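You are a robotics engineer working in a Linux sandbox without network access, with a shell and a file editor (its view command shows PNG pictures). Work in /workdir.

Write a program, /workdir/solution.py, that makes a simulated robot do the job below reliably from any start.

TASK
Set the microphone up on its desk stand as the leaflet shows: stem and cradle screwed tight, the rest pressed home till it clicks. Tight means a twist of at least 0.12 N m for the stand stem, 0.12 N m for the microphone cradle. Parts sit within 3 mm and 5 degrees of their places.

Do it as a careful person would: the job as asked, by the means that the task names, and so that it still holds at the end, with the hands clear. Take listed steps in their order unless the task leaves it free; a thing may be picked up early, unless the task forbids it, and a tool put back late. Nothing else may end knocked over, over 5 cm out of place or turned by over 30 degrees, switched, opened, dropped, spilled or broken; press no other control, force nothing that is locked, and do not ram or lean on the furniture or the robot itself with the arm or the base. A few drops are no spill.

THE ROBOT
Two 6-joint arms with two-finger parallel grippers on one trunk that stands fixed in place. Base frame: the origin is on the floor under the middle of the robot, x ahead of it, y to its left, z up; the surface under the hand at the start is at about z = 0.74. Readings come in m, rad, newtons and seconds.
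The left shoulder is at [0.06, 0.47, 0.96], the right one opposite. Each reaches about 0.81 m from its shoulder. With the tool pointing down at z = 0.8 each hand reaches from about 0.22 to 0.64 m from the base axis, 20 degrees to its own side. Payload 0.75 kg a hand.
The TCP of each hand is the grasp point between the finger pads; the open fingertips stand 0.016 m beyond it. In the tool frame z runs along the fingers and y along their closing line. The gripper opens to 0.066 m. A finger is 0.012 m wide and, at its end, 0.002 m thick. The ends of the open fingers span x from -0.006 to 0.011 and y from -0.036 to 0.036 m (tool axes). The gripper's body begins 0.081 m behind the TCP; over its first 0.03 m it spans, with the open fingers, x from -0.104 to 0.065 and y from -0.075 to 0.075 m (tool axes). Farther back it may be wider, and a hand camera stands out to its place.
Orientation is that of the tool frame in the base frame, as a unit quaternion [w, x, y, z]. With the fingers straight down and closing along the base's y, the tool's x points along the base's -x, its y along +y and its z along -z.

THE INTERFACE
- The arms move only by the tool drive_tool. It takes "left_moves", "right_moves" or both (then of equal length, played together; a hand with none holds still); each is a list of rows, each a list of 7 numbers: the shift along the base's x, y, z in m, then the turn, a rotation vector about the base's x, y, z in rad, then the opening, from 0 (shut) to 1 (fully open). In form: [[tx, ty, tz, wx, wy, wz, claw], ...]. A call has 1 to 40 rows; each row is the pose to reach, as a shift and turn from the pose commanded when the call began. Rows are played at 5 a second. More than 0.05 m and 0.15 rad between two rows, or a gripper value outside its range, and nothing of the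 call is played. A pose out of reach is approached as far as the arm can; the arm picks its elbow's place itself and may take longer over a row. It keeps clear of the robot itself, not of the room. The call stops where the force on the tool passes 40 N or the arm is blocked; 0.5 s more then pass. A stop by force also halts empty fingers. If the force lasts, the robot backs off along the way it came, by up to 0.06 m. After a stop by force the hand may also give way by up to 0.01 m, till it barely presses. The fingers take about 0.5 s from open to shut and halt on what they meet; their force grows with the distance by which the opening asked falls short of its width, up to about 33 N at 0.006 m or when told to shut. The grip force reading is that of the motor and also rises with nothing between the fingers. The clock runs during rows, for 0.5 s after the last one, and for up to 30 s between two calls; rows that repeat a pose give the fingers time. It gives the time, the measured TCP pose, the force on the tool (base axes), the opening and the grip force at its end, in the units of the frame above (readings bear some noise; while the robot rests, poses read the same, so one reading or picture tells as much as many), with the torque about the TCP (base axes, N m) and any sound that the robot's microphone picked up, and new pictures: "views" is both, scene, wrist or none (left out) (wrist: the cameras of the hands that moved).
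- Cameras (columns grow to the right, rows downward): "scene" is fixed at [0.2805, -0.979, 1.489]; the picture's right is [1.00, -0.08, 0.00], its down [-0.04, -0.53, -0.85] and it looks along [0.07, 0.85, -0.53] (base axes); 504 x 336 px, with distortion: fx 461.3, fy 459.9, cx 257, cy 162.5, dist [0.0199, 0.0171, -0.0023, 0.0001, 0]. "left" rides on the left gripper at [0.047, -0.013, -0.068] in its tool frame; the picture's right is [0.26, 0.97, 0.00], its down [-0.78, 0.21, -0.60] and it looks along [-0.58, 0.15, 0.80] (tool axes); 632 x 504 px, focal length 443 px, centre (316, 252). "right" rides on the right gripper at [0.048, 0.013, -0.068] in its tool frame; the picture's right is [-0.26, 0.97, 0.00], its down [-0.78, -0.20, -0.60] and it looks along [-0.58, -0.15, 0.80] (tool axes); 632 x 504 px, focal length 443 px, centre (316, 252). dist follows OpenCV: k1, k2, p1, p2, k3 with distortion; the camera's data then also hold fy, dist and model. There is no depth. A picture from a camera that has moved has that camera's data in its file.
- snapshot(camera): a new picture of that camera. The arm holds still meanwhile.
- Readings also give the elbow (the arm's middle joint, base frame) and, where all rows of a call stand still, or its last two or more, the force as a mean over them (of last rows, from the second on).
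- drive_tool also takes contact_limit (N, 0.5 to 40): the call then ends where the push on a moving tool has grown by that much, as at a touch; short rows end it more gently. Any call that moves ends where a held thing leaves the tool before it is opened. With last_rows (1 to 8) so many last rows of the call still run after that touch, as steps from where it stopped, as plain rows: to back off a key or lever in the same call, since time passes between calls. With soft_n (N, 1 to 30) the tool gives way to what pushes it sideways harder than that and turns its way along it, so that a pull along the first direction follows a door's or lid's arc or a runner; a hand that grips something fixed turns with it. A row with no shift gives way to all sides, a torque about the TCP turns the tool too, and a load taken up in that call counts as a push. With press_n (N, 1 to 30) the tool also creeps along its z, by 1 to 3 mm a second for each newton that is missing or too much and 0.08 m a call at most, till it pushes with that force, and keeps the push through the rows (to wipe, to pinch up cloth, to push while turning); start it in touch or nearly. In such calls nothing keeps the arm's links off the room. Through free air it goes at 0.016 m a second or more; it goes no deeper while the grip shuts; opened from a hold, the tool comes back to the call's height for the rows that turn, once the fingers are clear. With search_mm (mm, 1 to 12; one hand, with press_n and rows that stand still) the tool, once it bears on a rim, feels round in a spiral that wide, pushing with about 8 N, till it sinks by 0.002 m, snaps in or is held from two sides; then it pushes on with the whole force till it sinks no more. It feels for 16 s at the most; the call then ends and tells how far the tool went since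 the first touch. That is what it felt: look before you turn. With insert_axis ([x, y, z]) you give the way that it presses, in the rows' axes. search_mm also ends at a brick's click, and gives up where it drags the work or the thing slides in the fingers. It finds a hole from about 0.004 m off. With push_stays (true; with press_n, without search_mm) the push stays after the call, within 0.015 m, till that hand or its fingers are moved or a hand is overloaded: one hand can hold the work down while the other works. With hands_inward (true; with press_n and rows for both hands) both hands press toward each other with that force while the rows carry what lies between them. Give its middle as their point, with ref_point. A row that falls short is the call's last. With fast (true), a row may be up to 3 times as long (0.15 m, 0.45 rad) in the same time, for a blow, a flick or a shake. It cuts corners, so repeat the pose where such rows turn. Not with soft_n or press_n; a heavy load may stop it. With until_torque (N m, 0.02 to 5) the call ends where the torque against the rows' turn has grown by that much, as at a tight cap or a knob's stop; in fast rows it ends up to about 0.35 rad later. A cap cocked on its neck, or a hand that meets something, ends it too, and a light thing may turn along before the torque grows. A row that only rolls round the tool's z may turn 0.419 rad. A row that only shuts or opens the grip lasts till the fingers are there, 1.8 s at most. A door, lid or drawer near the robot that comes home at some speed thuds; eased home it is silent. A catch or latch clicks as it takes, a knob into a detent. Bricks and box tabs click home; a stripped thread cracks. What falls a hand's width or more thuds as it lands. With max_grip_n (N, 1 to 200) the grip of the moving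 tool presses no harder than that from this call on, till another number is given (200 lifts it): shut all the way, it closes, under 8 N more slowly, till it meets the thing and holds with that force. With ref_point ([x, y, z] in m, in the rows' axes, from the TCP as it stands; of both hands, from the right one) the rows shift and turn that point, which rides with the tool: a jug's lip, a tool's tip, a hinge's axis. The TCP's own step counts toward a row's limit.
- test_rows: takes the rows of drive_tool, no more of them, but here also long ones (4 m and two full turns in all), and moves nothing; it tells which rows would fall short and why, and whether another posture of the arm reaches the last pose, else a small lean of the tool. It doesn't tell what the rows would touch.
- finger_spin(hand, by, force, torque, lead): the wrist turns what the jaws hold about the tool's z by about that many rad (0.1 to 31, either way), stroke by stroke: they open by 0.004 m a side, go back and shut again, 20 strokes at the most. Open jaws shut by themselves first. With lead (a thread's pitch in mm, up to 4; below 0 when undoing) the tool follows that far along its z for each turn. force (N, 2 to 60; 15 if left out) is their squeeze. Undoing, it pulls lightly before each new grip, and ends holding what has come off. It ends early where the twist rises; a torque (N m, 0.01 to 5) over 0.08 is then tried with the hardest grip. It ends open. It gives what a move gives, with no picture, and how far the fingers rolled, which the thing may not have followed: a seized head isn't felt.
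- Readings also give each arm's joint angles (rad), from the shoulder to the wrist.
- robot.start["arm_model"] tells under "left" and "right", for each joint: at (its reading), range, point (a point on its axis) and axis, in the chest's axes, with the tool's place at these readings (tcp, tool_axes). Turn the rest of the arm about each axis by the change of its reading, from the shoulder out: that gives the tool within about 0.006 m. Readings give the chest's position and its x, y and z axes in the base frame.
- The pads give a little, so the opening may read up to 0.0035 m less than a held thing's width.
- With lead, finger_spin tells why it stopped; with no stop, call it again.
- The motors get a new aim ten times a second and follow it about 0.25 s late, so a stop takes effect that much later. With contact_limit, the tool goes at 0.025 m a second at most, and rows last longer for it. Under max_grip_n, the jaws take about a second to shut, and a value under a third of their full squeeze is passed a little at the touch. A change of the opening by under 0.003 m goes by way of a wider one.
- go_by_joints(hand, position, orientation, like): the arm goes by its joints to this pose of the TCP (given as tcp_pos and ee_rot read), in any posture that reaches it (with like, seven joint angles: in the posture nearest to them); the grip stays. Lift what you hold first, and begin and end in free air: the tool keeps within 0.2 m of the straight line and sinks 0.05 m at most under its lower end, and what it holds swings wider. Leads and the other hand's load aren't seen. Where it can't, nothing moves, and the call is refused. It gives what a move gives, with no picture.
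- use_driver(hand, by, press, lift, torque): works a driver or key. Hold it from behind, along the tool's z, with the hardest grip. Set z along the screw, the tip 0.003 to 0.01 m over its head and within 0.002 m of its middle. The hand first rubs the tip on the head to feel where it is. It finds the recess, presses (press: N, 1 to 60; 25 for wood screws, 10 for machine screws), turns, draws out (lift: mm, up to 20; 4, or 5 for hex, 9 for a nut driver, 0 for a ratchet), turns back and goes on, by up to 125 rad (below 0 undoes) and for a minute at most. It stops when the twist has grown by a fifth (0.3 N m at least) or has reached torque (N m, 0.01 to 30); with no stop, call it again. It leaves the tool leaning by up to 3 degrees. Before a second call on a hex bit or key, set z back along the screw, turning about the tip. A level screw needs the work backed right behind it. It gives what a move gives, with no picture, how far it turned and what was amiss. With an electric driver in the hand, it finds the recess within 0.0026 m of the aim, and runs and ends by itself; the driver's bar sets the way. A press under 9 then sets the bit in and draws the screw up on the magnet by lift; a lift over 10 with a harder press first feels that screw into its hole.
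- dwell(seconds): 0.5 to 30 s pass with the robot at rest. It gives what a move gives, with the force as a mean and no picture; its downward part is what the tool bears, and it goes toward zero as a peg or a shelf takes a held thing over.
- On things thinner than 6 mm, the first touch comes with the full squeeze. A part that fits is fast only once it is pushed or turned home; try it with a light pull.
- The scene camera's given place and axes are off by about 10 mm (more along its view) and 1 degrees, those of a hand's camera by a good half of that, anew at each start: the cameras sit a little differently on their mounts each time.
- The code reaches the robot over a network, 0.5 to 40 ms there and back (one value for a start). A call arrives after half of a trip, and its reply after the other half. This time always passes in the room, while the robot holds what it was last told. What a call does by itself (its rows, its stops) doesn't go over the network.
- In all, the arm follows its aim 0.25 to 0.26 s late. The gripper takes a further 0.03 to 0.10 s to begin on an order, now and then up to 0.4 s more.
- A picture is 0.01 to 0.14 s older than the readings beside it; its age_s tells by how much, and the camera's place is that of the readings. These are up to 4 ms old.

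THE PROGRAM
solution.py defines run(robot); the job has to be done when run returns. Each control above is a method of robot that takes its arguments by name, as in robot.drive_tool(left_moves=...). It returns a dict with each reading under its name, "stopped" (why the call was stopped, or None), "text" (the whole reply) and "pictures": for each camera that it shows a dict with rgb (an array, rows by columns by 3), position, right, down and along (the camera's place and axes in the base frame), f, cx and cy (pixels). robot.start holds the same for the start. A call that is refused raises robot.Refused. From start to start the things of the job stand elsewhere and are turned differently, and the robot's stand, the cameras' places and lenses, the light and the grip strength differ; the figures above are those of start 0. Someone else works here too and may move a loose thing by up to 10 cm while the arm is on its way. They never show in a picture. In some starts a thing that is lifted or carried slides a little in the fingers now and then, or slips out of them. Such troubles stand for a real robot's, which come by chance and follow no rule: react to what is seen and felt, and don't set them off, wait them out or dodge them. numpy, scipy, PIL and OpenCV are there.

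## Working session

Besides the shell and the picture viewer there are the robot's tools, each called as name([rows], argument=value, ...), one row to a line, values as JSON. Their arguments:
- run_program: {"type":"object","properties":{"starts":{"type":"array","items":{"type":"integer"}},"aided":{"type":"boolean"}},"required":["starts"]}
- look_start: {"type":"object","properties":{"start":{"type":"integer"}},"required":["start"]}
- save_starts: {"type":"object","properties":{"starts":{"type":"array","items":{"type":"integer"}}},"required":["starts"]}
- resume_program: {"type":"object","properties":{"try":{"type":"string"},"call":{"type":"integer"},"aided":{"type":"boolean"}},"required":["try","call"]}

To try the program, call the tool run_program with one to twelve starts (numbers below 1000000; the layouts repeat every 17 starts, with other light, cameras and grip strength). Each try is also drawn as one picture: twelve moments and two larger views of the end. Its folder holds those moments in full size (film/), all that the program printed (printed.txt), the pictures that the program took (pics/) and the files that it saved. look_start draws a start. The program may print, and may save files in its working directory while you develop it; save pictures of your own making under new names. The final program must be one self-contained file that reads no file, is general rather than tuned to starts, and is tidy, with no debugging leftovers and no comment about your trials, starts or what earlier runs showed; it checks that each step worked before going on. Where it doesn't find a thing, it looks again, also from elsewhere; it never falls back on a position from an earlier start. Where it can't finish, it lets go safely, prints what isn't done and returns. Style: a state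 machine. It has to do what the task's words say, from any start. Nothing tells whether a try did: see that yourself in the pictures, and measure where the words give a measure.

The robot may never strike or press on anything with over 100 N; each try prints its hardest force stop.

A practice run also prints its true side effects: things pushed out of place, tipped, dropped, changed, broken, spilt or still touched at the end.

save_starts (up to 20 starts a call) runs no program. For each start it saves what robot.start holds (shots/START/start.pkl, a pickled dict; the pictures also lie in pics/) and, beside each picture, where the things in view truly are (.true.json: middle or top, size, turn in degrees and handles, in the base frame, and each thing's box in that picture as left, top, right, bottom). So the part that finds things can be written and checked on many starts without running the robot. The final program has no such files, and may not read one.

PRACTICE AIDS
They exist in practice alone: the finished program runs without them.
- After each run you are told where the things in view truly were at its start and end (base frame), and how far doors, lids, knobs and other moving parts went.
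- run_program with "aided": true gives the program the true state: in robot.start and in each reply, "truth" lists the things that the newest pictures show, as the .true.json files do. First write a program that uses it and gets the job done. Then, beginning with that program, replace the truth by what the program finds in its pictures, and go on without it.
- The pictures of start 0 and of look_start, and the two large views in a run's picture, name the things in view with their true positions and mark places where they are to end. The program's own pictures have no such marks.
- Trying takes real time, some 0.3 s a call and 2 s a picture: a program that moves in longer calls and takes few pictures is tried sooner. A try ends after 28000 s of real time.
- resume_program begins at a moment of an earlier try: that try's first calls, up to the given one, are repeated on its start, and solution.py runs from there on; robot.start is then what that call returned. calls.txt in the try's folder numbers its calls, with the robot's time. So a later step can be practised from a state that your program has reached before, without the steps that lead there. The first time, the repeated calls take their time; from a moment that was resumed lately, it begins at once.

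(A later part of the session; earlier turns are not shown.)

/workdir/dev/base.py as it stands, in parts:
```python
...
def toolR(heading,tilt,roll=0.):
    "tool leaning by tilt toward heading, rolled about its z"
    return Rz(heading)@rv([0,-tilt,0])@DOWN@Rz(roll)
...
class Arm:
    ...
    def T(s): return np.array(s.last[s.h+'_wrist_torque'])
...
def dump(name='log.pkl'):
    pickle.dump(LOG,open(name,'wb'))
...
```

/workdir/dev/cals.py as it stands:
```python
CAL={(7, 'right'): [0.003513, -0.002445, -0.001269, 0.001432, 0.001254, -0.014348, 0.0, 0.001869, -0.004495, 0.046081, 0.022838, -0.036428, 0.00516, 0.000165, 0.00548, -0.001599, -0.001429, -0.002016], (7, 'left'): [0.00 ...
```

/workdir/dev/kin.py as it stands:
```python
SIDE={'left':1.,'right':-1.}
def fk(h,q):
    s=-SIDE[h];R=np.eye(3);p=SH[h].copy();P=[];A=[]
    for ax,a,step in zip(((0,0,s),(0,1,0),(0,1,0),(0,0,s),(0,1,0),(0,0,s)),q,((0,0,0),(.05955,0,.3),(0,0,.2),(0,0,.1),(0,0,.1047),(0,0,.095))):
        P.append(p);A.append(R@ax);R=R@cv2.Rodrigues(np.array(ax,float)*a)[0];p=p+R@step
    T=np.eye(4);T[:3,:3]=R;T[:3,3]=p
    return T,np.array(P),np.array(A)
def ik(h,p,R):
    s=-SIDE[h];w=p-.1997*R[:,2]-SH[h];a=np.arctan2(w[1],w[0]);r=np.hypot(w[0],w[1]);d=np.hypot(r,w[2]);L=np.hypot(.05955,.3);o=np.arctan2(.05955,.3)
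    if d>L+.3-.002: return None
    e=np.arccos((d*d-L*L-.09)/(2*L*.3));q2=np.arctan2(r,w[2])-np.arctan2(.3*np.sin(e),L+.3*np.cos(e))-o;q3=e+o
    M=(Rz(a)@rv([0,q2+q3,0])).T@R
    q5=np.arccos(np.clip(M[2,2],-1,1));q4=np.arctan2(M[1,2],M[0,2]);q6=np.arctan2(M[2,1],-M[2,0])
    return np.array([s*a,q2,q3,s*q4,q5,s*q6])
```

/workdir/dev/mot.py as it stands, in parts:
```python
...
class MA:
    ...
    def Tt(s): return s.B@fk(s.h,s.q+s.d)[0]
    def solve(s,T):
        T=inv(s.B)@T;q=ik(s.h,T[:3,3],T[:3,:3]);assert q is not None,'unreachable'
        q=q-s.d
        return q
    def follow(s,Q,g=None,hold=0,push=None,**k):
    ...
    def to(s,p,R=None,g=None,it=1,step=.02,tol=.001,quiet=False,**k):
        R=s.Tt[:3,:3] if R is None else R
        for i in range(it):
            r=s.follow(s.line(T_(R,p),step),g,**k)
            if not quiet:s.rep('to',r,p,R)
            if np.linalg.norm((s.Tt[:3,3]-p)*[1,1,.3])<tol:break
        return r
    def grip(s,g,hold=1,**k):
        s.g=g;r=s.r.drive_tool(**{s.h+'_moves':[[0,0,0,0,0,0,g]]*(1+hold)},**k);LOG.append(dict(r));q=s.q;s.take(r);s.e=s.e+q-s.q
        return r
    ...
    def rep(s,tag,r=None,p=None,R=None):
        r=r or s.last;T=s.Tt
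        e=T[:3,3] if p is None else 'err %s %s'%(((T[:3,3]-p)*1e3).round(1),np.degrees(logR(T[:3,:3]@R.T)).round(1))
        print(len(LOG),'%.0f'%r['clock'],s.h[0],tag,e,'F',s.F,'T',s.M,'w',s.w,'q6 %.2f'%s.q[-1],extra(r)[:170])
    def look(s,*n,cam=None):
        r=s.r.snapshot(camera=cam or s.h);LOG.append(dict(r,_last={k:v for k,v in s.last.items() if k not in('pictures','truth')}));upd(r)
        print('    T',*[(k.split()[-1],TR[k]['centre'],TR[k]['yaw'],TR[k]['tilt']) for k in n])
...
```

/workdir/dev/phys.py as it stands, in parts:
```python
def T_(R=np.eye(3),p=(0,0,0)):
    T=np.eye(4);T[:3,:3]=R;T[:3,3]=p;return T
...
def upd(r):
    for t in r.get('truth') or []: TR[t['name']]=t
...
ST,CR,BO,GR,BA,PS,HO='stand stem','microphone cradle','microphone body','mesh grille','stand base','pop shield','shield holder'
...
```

resume_program(try="023_start11", call=470, aided=true)

```text
start 11: the program crashed; ended at 646 s after 23 calls; force stops 0; side effects: pop shield is still touched; picture: runs/024_start11/film.png
truly, at the start (base frame, m): stand stem middle [0.336, -0.196, 0.78], turned 71.0 degrees; microphone cradle middle [0.588, -0.213, 0.763], turned -63.0 degrees; microphone body middle [0.444, -0.204, 0.799], turned -64.0 degrees; mesh grille middle [0.575, 0.025, 0.766], turned -119.0 degrees; pop shield middle [0.447, 0.076, 0.869], turned -7.0 degrees; shield holder middle [0.447, 0.076, 0.752], turned -7.0 degrees; new valve middle [0.45, 0.22, 0.791], turned -90.0 degrees; stand base middle [0.44, -0.078, 0.758], turned -90.0 degrees; valve holder middle [0.45, 0.22, 0.751], turned -90.0 degrees; milky valve middle [0.456, 0.369, 0.828], turned -90.0 degrees; preamp gain knob middle [0.413, 0.331, 0.764], turned to -140.0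 degrees (shut -140.0, open 140.0); valve guard middle [0.456, 0.395, 0.859], turned -90.0 degrees; cassette album middle [0.435, -0.435, 0.774], turned -22.0 degrees; valve middle [0.456, 0.421, 0.828], turned -90.0 degrees
truly, at the end (base frame, m): stand stem middle [0.43, -0.066, 0.801], turned 100.0 degrees; microphone cradle middle [0.43, -0.066, 0.854], turned -8.0 degrees; microphone body middle [0.43, -0.066, 0.91], turned -53.0 degrees; mesh grille middle [0.43, -0.066, 0.962], turned -145.0 degrees; pop shield middle [0.316, -0.074, 0.93], turned 25.0 degrees; stand base middle [0.428, -0.073, 0.758], turned -105.0 degrees; shield holder middle [0.447, 0.075, 0.752], turned -8.0 degrees; thumb nut middle [0.456, 0.327, 0.892], turned -90.0 degrees; valve guard middle [0.456, 0.395, 0.859], turned -90.0 degrees; thumb nut middle [0.456, 0.463, 0.892], turned -90.0 degrees; new valve middle [0.45, 0.22, 0.791], turned -90.0 degrees; milky valve middle [0.456, 0.369, 0.828], turned -90.0 degrees; valve holder middle [0.45, 0.22, 0.751], turned -90.0 degrees; valve middle [0.456, 0.421, 0.828], turned -90.0 degrees; preamp gain knob middle [0.413, 0.331, 0.764], turned to -140.0 degrees (shut -140.0, open 140.0); valve preamp middle [0.48, 0.395, 0.817], turned -90.0 degrees
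truly, parts that move: preamp gain knob turns from -140 (shut) to 140 (open) degrees: -140 at the start, -140 to -140 on the way, -140 at the end
ad)
    T ('shield', [0.316, -0.074, 0.933], 21.0, 1) ('base', [0.428, -0.073, 0.758], -105.0, 0)
15 643 r to err [-95.9  48.5  27.6] [ -0.7  -1.1 -53.1] F [ 1.9  3.2 -7.5] T [ 0.18 -0.11 -0.1 ] w 0.0038 q6 3.06 right hand out of reach, approached as far as the arm can: row 1 (row 1: joint 6 at its end (1 is at the shoulder); short by 0.012 m and 0.122 rad)
16 644 r to err [-96.9  48.7  26.4] [ -1.2  -1.5 -52.4] F [-0.1  2.  -7.5] T [ 0.21 -0.11 -0.09] w 0.0038 q6 3.06 right hand out of reach, approached as far as the arm can: row 1 (row 1: joint 6 at its end (1 is at the shoulder); short by 0.011 m and 0.105 rad)
17 644 r to err [-95.8  48.2  26.8] [ -1.2  -2.1 -51.6] F [ 1.8  2.3 -5.2] T [-0.04  0.04 -0.04] w 0.0038 q6 3.06 right hand out of reach, approached as far as the arm can: row 1 (row 1: joint 6 at its end (1 is at the shoulder); short by 0.012 m and 0.105 rad)
    T ('shield', [0.316, -0.075, 0.93], 23.0, 3) ('base', [0.428, -0.073, 0.758], -105.0, 0)
19 645 r to err [-95.1  47.6  36.6] [ -1.9  -3.7 -49.3] F [ 1.1  1.5 -6.1] T [ 0.09 -0.02 -0.08] w 0.0038 q6 3.06 right hand out of reach, approached as far as the arm can: row 2 (row 2: joint 4, 6 at its end (1 is at the shoulder); short by 0.006 m and 0.052 rad)
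    T ('shield', [0.316, -0.074, 0.93], 25.0, 4) ('base', [0.428, -0.073, 0.758], -105.0, 0)
21 646 r to err [-95.   47.7  45. ] [ -1.8  -3.7 -49.3] F [ 0.9  0.9 -6.8] T [ 0.08 -0.05 -0.03] w 0.0038 q6 3.06 right hand out of reach, approached as far as the arm can: row 1 (row 1: joint 4, 6 at its end (1 is at the shoulder); short by 0.003 m and 0.035 rad)
    T ('shield', [0.316, -0.074, 0.93], 25.0, 4) ('base', [0.428, -0.073, 0.758], -105.0, 0)
Traceback (most recent call last):
  File "solution.py", line 223, in run
    r=A.follow([A.solve(T_(R2,s+[0,0,A.Tt[2,3]]))],push=np.array([0,0,-F]),hold=3);A.rep('push');A.look(PS,BA)
  File "solution.py", line 154, in follow
    r=s.r.drive_tool(**{s.h+'_moves':[[float(x) for x in a] for a in rows]},**k);LOG.append(dict(r));s.take(r)
Refused: row 1 steps farther than a row can; nothing moved
```

```bash
cd /workdir; head -14 $(ls -d runs/* | tail -1)/printed.txt | cut -c1-190 
```

```text
3 633 r to err [2.6 0.2 0.6] [ 0.4  0.2 -0.5] F [-3.2 -7.9  3.9] T [ 0.01 -0.02 -0.14] w 0.0398 q6 2.29 
    T ('shield', [0.447, 0.076, 0.869], -10.0, 0) ('holder', [0.447, 0.076, 0.752], -8.0, 0)
5 634 r to err [ 0.2 -0.2  0.7] [ 0.1 -0.   0.1] F [-3.4 -8.8  3.4] T [-0.04 -0.17 -0.08] w 0.0398 q6 2.16 
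6 636 r grip [0.4475 0.0759 0.8189] F [-3.4 -6.7  3.2] T [ 0.03  0.04 -0.1 ] w 0.0037 q6 2.17 
    T ('shield', [0.447, 0.076, 0.87], -9.0, 0) ('holder', [0.447, 0.076, 0.752], -8.0, 0)
8 637 r to err [ 1.4 -0.4 -3.2] [ 0.  -0.1 -0.5] F [ 5.2 10.8 -7.9] T [-0.07 -0.18 -0.14] w 0.0037 q6 2.04 
    T ('shield', [0.447, 0.076, 0.915], -9.0, 0) ('holder', [0.447, 0.075, 0.752], -8.0, 0)
10 639 r to err [-3.3  3.8  0.2] [-0.   0.   0.4] F [ 2.6  9.3 -6.1] T [-0.02  0.06  0.2 ] w 0.0037 q6 2.26 
    T ('shield', [0.326, 0.044, 0.931], -9.0, 0)
13 642 r to err [-96.7  59.8   7.2] [ -0.   -0.8 -53.5] F [ 2.   6.  -5.9] T [ 0.11 -0.06 -0.08] w 0.0038 q6 3.06 right hand out of reach, approached as far as the arm can: row 1 (row 1: joi
    T ('shield', [0.316, -0.074, 0.933], 21.0, 1) ('base', [0.428, -0.073, 0.758], -105.0, 0)
15 643 r to err [-95.9  48.5  27.6] [ -0.7  -1.1 -53.1] F [ 1.9  3.2 -7.5] T [ 0.18 -0.11 -0.1 ] w 0.0038 q6 3.06 right hand out of reach, approached as far as the arm can: row 1 (row 1: joi
16 644 r to err [-96.9  48.7  26.4] [ -1.2  -1.5 -52.4] F [-0.1  2.  -7.5] T [ 0.21 -0.11 -0.09] w 0.0038 q6 3.06 right hand out of reach, approached as far as the arm can: row 1 (row 1: joi
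17 644 r to err [-95.8  48.2  26.8] [ -1.2  -2.1 -51.6] F [ 1.8  2.3 -5.2] T [-0.04  0.04 -0.04] w 0.0038 q6 3.06 right hand out of reach, approached as far as the arm can: row 1 (row 1: joi
```

```bash
cd /workdir; cat >> dev/mot.py <<'E'
def jto(A,p,R,**k):
    q=A.solve(T_(R,p));n=int(np.ceil(abs(q-A.q).max()/.08))+1;Q=[A.q+(q-A.q)*i/n for i in range(1,n+1)]
    for i in range(0,n,38): r=A.follow(Q[i:i+38],**k)
    A.rep('jto',r,p,R)
E
cat > dev/p9.py <<'E'
def run(robot):
    upd(robot.start);A=MA(robot,'right',CAL[11,'right'],g=0);A.look(PS)
    h=np.radians(22);R=toolR(h,1.2)
    d=np.radians(75+9);R2=toolR(h+d,1.2)
    s=np.array([.43,-.066,0])+.0601*np.array([np.cos(-1.833),np.sin(-1.833),0])
    A.to([.3,0,1.08],R);jto(A,[.33,-.22,1.08],R2);A.to(s+[0,-.02,.9],R2);A.look(PS,BA);A.to(s+[0,0,.853],R2,it=3);A.look(PS,BA)
    for z in (.843,.835):
        A.to(s+[0,0,z],R2,step=.004);A.look(PS,BA)
    for F in (2,5,8,11,14,17):
        r=A.follow([A.solve(T_(R2,s+[0,0,A.Tt[2,3]]))],push=np.array([0,0,-F]),hold=3);A.rep('push');A.look(PS,BA)
        if 'snap' in r['text']: break
    A.follow([A.q],push=np.array([0,0,-1]),hold=1);A.grip(1);T=A.Tt;A.to(T[:3,3]-.09*T[:3,2],quiet=True);A.look(PS,BA)
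    dump()
E
cat dev/base.py dev/kin.py dev/cals.py dev/phys.py dev/mot.py dev/p9.py > solution.py
```

```text
(no output)
```

resume_program(try="024_start11", call=480, aided=true)

```text
start 11: the program ran to its end; ended at 666 s after 20 calls; force stops 0; side effects: none; picture: runs/025_start11/film.png
truly, at the start (base frame, m): stand stem middle [0.336, -0.196, 0.78], turned 71.0 degrees; microphone cradle middle [0.588, -0.213, 0.763], turned -63.0 degrees; microphone body middle [0.444, -0.204, 0.799], turned -64.0 degrees; mesh grille middle [0.575, 0.025, 0.766], turned -119.0 degrees; pop shield middle [0.447, 0.076, 0.869], turned -7.0 degrees; shield holder middle [0.447, 0.076, 0.752], turned -7.0 degrees; new valve middle [0.45, 0.22, 0.791], turned -90.0 degrees; stand base middle [0.44, -0.078, 0.758], turned -90.0 degrees; valve holder middle [0.45, 0.22, 0.751], turned -90.0 degrees; milky valve middle [0.456, 0.369, 0.828], turned -90.0 degrees; preamp gain knob middle [0.413, 0.331, 0.764], turned to -140.0 degrees (shut -140.0, open 140.0); valve guard middle [0.456, 0.395, 0.859], turned -90.0 degrees; cassette album middle [0.435, -0.435, 0.774], turned -22.0 degrees; valve middle [0.456, 0.421, 0.828], turned -90.0 degrees
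truly, at the end (base frame, m): stand stem middle [0.43, -0.066, 0.801], turned 100.0 degrees; microphone cradle middle [0.43, -0.066, 0.854], turned -8.0 degrees; microphone body middle [0.43, -0.066, 0.91], turned -53.0 degrees; mesh grille middle [0.43, -0.066, 0.962], turned -146.0 degrees; pop shield middle [0.414, -0.124, 0.882], turned 75.0 degrees; stand base middle [0.428, -0.074, 0.758], turned -105.0 degrees; thumb nut middle [0.456, 0.327, 0.892], turned -90.0 degrees; shield holder middle [0.447, 0.075, 0.752], turned -8.0 degrees; valve guard middle [0.456, 0.395, 0.859], turned -90.0 degrees; thumb nut middle [0.456, 0.463, 0.892], turned -90.0 degrees; milky valve middle [0.456, 0.369, 0.828], turned -90.0 degrees; leaflet middle [0.768, -0.063, 0.873], turned -89.0 degrees; valve middle [0.456, 0.421, 0.828], turned -90.0 degrees; preamp gain knob middle [0.413, 0.331, 0.764], turned to -140.0 degrees (shut -140.0, open 140.0); new valve middle [0.45, 0.22, 0.791], turned -90.0 degrees; valve holder middle [0.45, 0.22, 0.751], turned -90.0 degrees
truly, parts that move: preamp gain knob turns from -140 (shut) to 140 (open) degrees: -140 at the start, -140 to -140 on the way, -140 at the end
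    T ('shield', [0.326, 0.044, 0.931], -9.0, 0)
2 642 r to err [-0.2 -4.3  6.7] [ 0.6 -0.2 -0.4] F [ 2.1  1.1 -4.7] T [ 0.04 -0.03  0.19] w 0.0037 q6 1.70 
4 653 r jto err [ 0.7 -0.  -1.7] [-0.2 -0.3  0.3] F [ 7.1  1.3 -0.2] T [-0.19 -0.13 -0.12] w 0.0037 q6 -1.92 
5 655 r to err [-0.8 -0.4  0.6] [0.3 0.2 0.1] F [-5.3 -2.9  1.5] T [0.04 0.07 0.23] w 0.0037 q6 -2.26 
    T ('shield', [0.413, -0.145, 0.951], 74.0, 0) ('base', [0.428, -0.073, 0.758], -105.0, 0)
7 657 r to err [-0.3 -0.4  1.2] [ 0.1 -0.3  0.1] F [-6.  -3.2  2.2] T [0.06 0.06 0.21] w 0.0037 q6 -2.34 
    T ('shield', [0.413, -0.125, 0.905], 74.0, 1) ('base', [0.428, -0.073, 0.758], -105.0, 0)
9 658 r to err [0.  0.3 0.6] [ 0.1 -0.3  0.1] F [-6.2 -3.2  3.1] T [0.02 0.08 0.17] w 0.0037 q6 -2.37 
    T ('shield', [0.413, -0.124, 0.895], 74.0, 1) ('base', [0.428, -0.073, 0.758], -105.0, 0)
11 659 r to err [-0.1  0.8  0.2] [ 0.  -0.  -0.1] F [-6.4 -3.1  2.5] T [0.09 0.05 0.14] w 0.0037 q6 -2.38 
    T ('shield', [0.414, -0.123, 0.886], 74.0, 0) ('base', [0.428, -0.073, 0.758], -105.0, 0)
13 661 r push [ 0.4129 -0.1236  0.833 ] F [-1.8  2.1  3.3] T [ 0.33 -0.07  0.  ] w 0.0037 q6 -2.39 
    T ('shield', [0.411, -0.124, 0.884], 75.0, 2) ('base', [0.428, -0.073, 0.758], -105.0, 0)
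15 662 r push [ 0.4129 -0.1233  0.8305] F [ 7.6  6.  11.7] T [0.19 0.03 0.13] w 0.0037 q6 -2.39 heard: snap
    T ('shield', [0.411, -0.123, 0.882], 75.0, 2) ('base', [0.428, -0.074, 0.758], -105.0, 0)
    T ('shield', [0.414, -0.124, 0.882], 75.0, 0) ('base', [0.428, -0.074, 0.758], -105.0, 0)
```

```bash
cd /workdir; ls; ls dev runs; cat dev/base.py dev/kin.py dev/cals.py dev/phys.py
```

```text
dev
lay.py
m1.png
m2.png
mont.py
pics
runs
shots
solution.py
start0
dev:
base.py
cal11.pkl
cal13.pkl
cal7.pkl
cal8.pkl
calG.pkl
calX.pkl
cals.py
crop.py
e1.py
e2.py
e3.py
e4.py
fit0.pkl
fit1.pkl
kin.py
look_log.py
mot.py
o1.txt
o2.txt
p1.py
p2.py
p3.py
p4.py
p5.py
p6.py
p7.py
p8.py
p9.py
phys.py
t1.py
t2.py
t3.py
t4.py
t5.py
t6.py
t7.py
t8.py
t9.py
u1.py
u2.py
vis.py

runs:
002_start13
003_start13
004_start4
005_start5
006_start11
006_start13
006_start7
006_start8
007_start11
008_start11
008_start13
008_start7
009_start11
009_start13
010_start11
011_start11
012_start11
013_start11
014_start11
015_start11
016_start11
017_start11
018_start11
019_start11
020_start11
021_start11
022_start11
023_start11
024_start11
025_start11
import numpy as np, cv2, pickle, time
from scipy.spatial.transform import Rotation as Ro
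np.set_printoptions(precision=4, suppress=True, linewidth=160)
def q2R(q): return Ro.from_quat([q[1],q[2],q[3],q[0]]).as_matrix()
def R2q(R):
    q=Ro.from_matrix(R).as_quat(); return [q[3],q[0],q[1],q[2]]
def rv(v): return Ro.from_rotvec(v).as_matrix()
def logR(R): return Ro.from_matrix(R).as_rotvec()
DOWN=np.diag([-1.,1.,-1.])
def Rz(a): return rv([0,0,a])
def toolR(heading,tilt,roll=0.):
    "tool leaning by tilt toward heading, rolled about its z"
    return Rz(heading)@rv([0,-tilt,0])@DOWN@Rz(roll)
SH={'left':np.array([0.06,0.47,0.96]),'right':np.array([0.06,-0.47,0.96])}
LOG=[]
class Arm:
    def __init__(s,robot,h):
        s.r=robot;s.h=h;s.last=robot.start;s.g=1.0
        s.cp=s.p.copy();s.cR=s.R.copy()
    @property
    def p(s): return np.array(s.last[s.h+'_tcp_pos'])
    @property
    def R(s): return q2R(s.last[s.h+'_ee_rot'])
    @property
    def q(s): return np.array(s.last[s.h+'_joint angles'])
    @property
    def F(s): return np.array(s.last[s.h+'_wrist_force'])
    @property
    def T(s): return np.array(s.last[s.h+'_wrist_torque'])
    @property
    def w(s): return s.last[s.h+'_gripper_width']
    def rows(s,rows,**k):
        s.last=s.r.drive_tool(**{s.h+'_moves':[[float(x) for x in r] for r in rows]},**k)
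        s.keep()
        return s.last
    def keep(s):
        LOG.append({k:v for k,v in s.last.items()})
    def rel(s,d,w=(0,0,0),g=None,step=0.03,hold=0,**k):
        d=np.array(d,float);w=np.array(w,float)
        if g is not None: s.g=g
        n=int(max(1,np.ceil(np.linalg.norm(d)/step),np.ceil(np.linalg.norm(w)/0.14)))
        rows=[[*(d*(i+1)/n),*(w*(i+1)/n),s.g] for i in range(n)]
        rows+= [rows[-1]]*hold
        return s.rows(rows,**k)
    def go(s,p,R=None,g=None,it=1,**k):
        R=s.R if R is None else R
        for i in range(it):
            r=s.rel(np.array(p)-s.p,logR(R@s.R.T),g,**(k if i==it-1 else {}))
            if r['stopped']: print('STOP',r['stopped'])
        print(s.h,'go',np.array(p),'err',s.p-p,np.degrees(logR(s.R@R.T)),'q',s.q)
        return r
    def snap(s,cam=None):
        r=s.r.snapshot(camera=cam or s.h)
        LOG.append(dict(r,_last={k:v for k,v in s.last.items() if k not in('pictures','truth')}))
        return r
def dump(name='log.pkl'):
    pickle.dump(LOG,open(name,'wb'))
def truth(robot):
    t=robot.start['truth']
    return {x['name']:x for x in t}
SIDE={'left':1.,'right':-1.}
def fk(h,q):
    s=-SIDE[h];R=np.eye(3);p=SH[h].copy();P=[];A=[]
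    for ax,a,step in zip(((0,0,s),(0,1,0),(0,1,0),(0,0,s),(0,1,0),(0,0,s)),q,((0,0,0),(.05955,0,.3),(0,0,.2),(0,0,.1),(0,0,.1047),(0,0,.095))):
        P.append(p);A.append(R@ax);R=R@cv2.Rodrigues(np.array(ax,float)*a)[0];p=p+R@step
    T=np.eye(4);T[:3,:3]=R;T[:3,3]=p
    return T,np.array(P),np.array(A)
def ik(h,p,R):
    s=-SIDE[h];w=p-.1997*R[:,2]-SH[h];a=np.arctan2(w[1],w[0]);r=np.hypot(w[0],w[1]);d=np.hypot(r,w[2]);L=np.hypot(.05955,.3);o=np.arctan2(.05955,.3)
    if d>L+.3-.002: return None
    e=np.arccos((d*d-L*L-.09)/(2*L*.3));q2=np.arctan2(r,w[2])-np.arctan2(.3*np.sin(e),L+.3*np.cos(e))-o;q3=e+o
    M=(Rz(a)@rv([0,q2+q3,0])).T@R
    q5=np.arccos(np.clip(M[2,2],-1,1));q4=np.arctan2(M[1,2],M[0,2]);q6=np.arctan2(M[2,1],-M[2,0])
    return np.array([s*a,q2,q3,s*q4,q5,s*q6])
CAL={(7, 'right'): [0.003513, -0.002445, -0.001269, 0.001432, 0.001254, -0.014348, 0.0, 0.001869, -0.004495, 0.046081, 0.022838, -0.036428, 0.00516, 0.000165, 0.00548, -0.001599, -0.001429, -0.002016], (7, 'left'): [0.003517, -0.000468, 0.0, -0.004371, -0.006043, 0.006868, 0.0, 0.006765, 0.003432, 0.016277, 0.017685, -0.029569, 0.001522, -0.004939, -0.003084, 0.007723, -0.00737, -0.003136], (8, 'right'): [0.006788, 0.004194, 0.000319, -0.00549, 0.002173, 0.010072, 0.0, -0.002112, 0.003253, -0.043234, 0.036696, 0.043115, -0.000741, -0.000151, 0.009461, 0.000397, -0.011558, -0.004986], (8, 'left'): [-0.00247, 0.000825, -0.000569, -0.001194, 0.006408, 0.003011, 0.0, -0.002928, -0.006865, 0.008608, -0.003067, -0.045623, 0.003214, 0.005734, -0.004183, 0.000637, -0.000934, 0.000131], (11, 'right'): [-0.002135, 0.000472, -0.002101, -0.000439, 0.000676, 0.011355, 0.0, 0.003166, -0.007411, -0.033093, -0.006741, -0.015736, 0.005091, 0.002984, 0.005068, -0.000503, -0.003513, -0.002618], (11, 'left'): [-0.004422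, -0.001391, -0.001389, 0.002862, -0.006839, 0.007356, 0.0, 0.003437, -0.007474, 0.006112, 0.001217, 0.041087, -0.00111, -0.00123, -0.002745, 0.000862, 0.002613, 0.000598], (13, 'right'): [0.006708, 0.002345, 0.000853, -8e-06, 0.007946, 0.015099, 0.0, -0.003198, 0.003521, -0.054089, 0.032094, -8.7e-05, -0.003157, 0.005558, -0.010425, 0.006577, -0.001039, -0.000213], (13, 'left'): [-0.001264, -0.001817, 0.000475, 0.007022, 0.000187, -0.009423, 0.0, 0.000832, -0.003033, -0.031007, -0.00804, 0.03795, 0.000643, 0.001734, 0.000489, -0.005846, -0.004604, -0.003242]}
def T_(R=np.eye(3),p=(0,0,0)):
    T=np.eye(4);T[:3,:3]=R;T[:3,3]=p;return T
def inv(T): return T_(T[:3,:3].T,-T[:3,:3].T@T[:3,3])
def tw(x): return T_(rv(x[3:6]),x[:3])
TR={}
def upd(r):
    for t in r.get('truth') or []: TR[t['name']]=t
def show(*n):
    for k in n:
        t=TR.get(k); print('    T',k,t and (t['centre'],t['yaw'],t.get('tilt')))
def extra(r):
    return ' | '.join(l for l in r['text'].split('\n') if not l.startswith(('left_','right_','chest','clock','left joints','right joints')))
class CA(Arm):
    def __init__(s,robot,h,x,g=1.):
        Arm.__init__(s,robot,h);s.g=g;x=np.array(x);s.B=T_(p=SH[h])@tw(x[:6])@T_(p=-SH[h]);s.d=x[6:12]
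    @property
    def Tt(s):
        q=ik(s.h,s.p,s.R)
        if q is None: q=np.delete(s.q,2)
        return s.B@fk(s.h,q+s.d)[0]
    def read(s,T):
        T=inv(s.B)@T;q=ik(s.h,T[:3,3],T[:3,:3]);assert q is not None,'unreachable'
        return fk(s.h,q-s.d)[0]
    def to(s,p,R=None,g=None,it=1,**k):
        R=s.Tt[:3,:3] if R is None else R
        T=s.read(T_(R,p))
        for i in range(it):
            r=s.rel(T[:3,3]-s.p,logR(T[:3,:3]@s.R.T),g,**k)
            s.rep('to',r,p,R)
        return r
    def rep(s,tag,r=None,p=None,R=None):
        r=r or s.last;s.last=r;upd(r);T=s.Tt
        e='' if p is None else 'err %s %s'%(((T[:3,3]-p)*1e3).round(1),np.degrees(logR(T[:3,:3]@R.T)).round(1))
        print(len(LOG),'%.1f'%r['clock'],s.h,tag,T[:3,3],'z',T[:2,2].round(3),e,'F',s.F,'T',s.T,'w',s.w,r[s.h+'_finger_force'],'q6',s.q[-1],extra(r))
    def do(s,name,**k):
        r=getattr(s.r,name)(**k);s.last=r;s.keep();s.rep(name,r);return r
    def look(s,*n,cam=None):
        upd(s.snap(cam));show(*n)
ST,CR,BO,GR,BA,PS,HO='stand stem','microphone cradle','microphone body','mesh grille','stand base','pop shield','shield holder'
def xy(n,z): return np.array([*TR[n]['centre'][:2],z])
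def head(h,p): return np.arctan2(*(np.array(p)-SH[h])[1::-1])
def roll(A,a,step=.25,adv=0,**k):
    n=int(np.ceil(abs(a)/step));z=A.R[:,2]
    return A.rows([[*(z*adv*(i+1)/n),*(z*a*(i+1)/n),A.g] for i in range(n)],**k)
```

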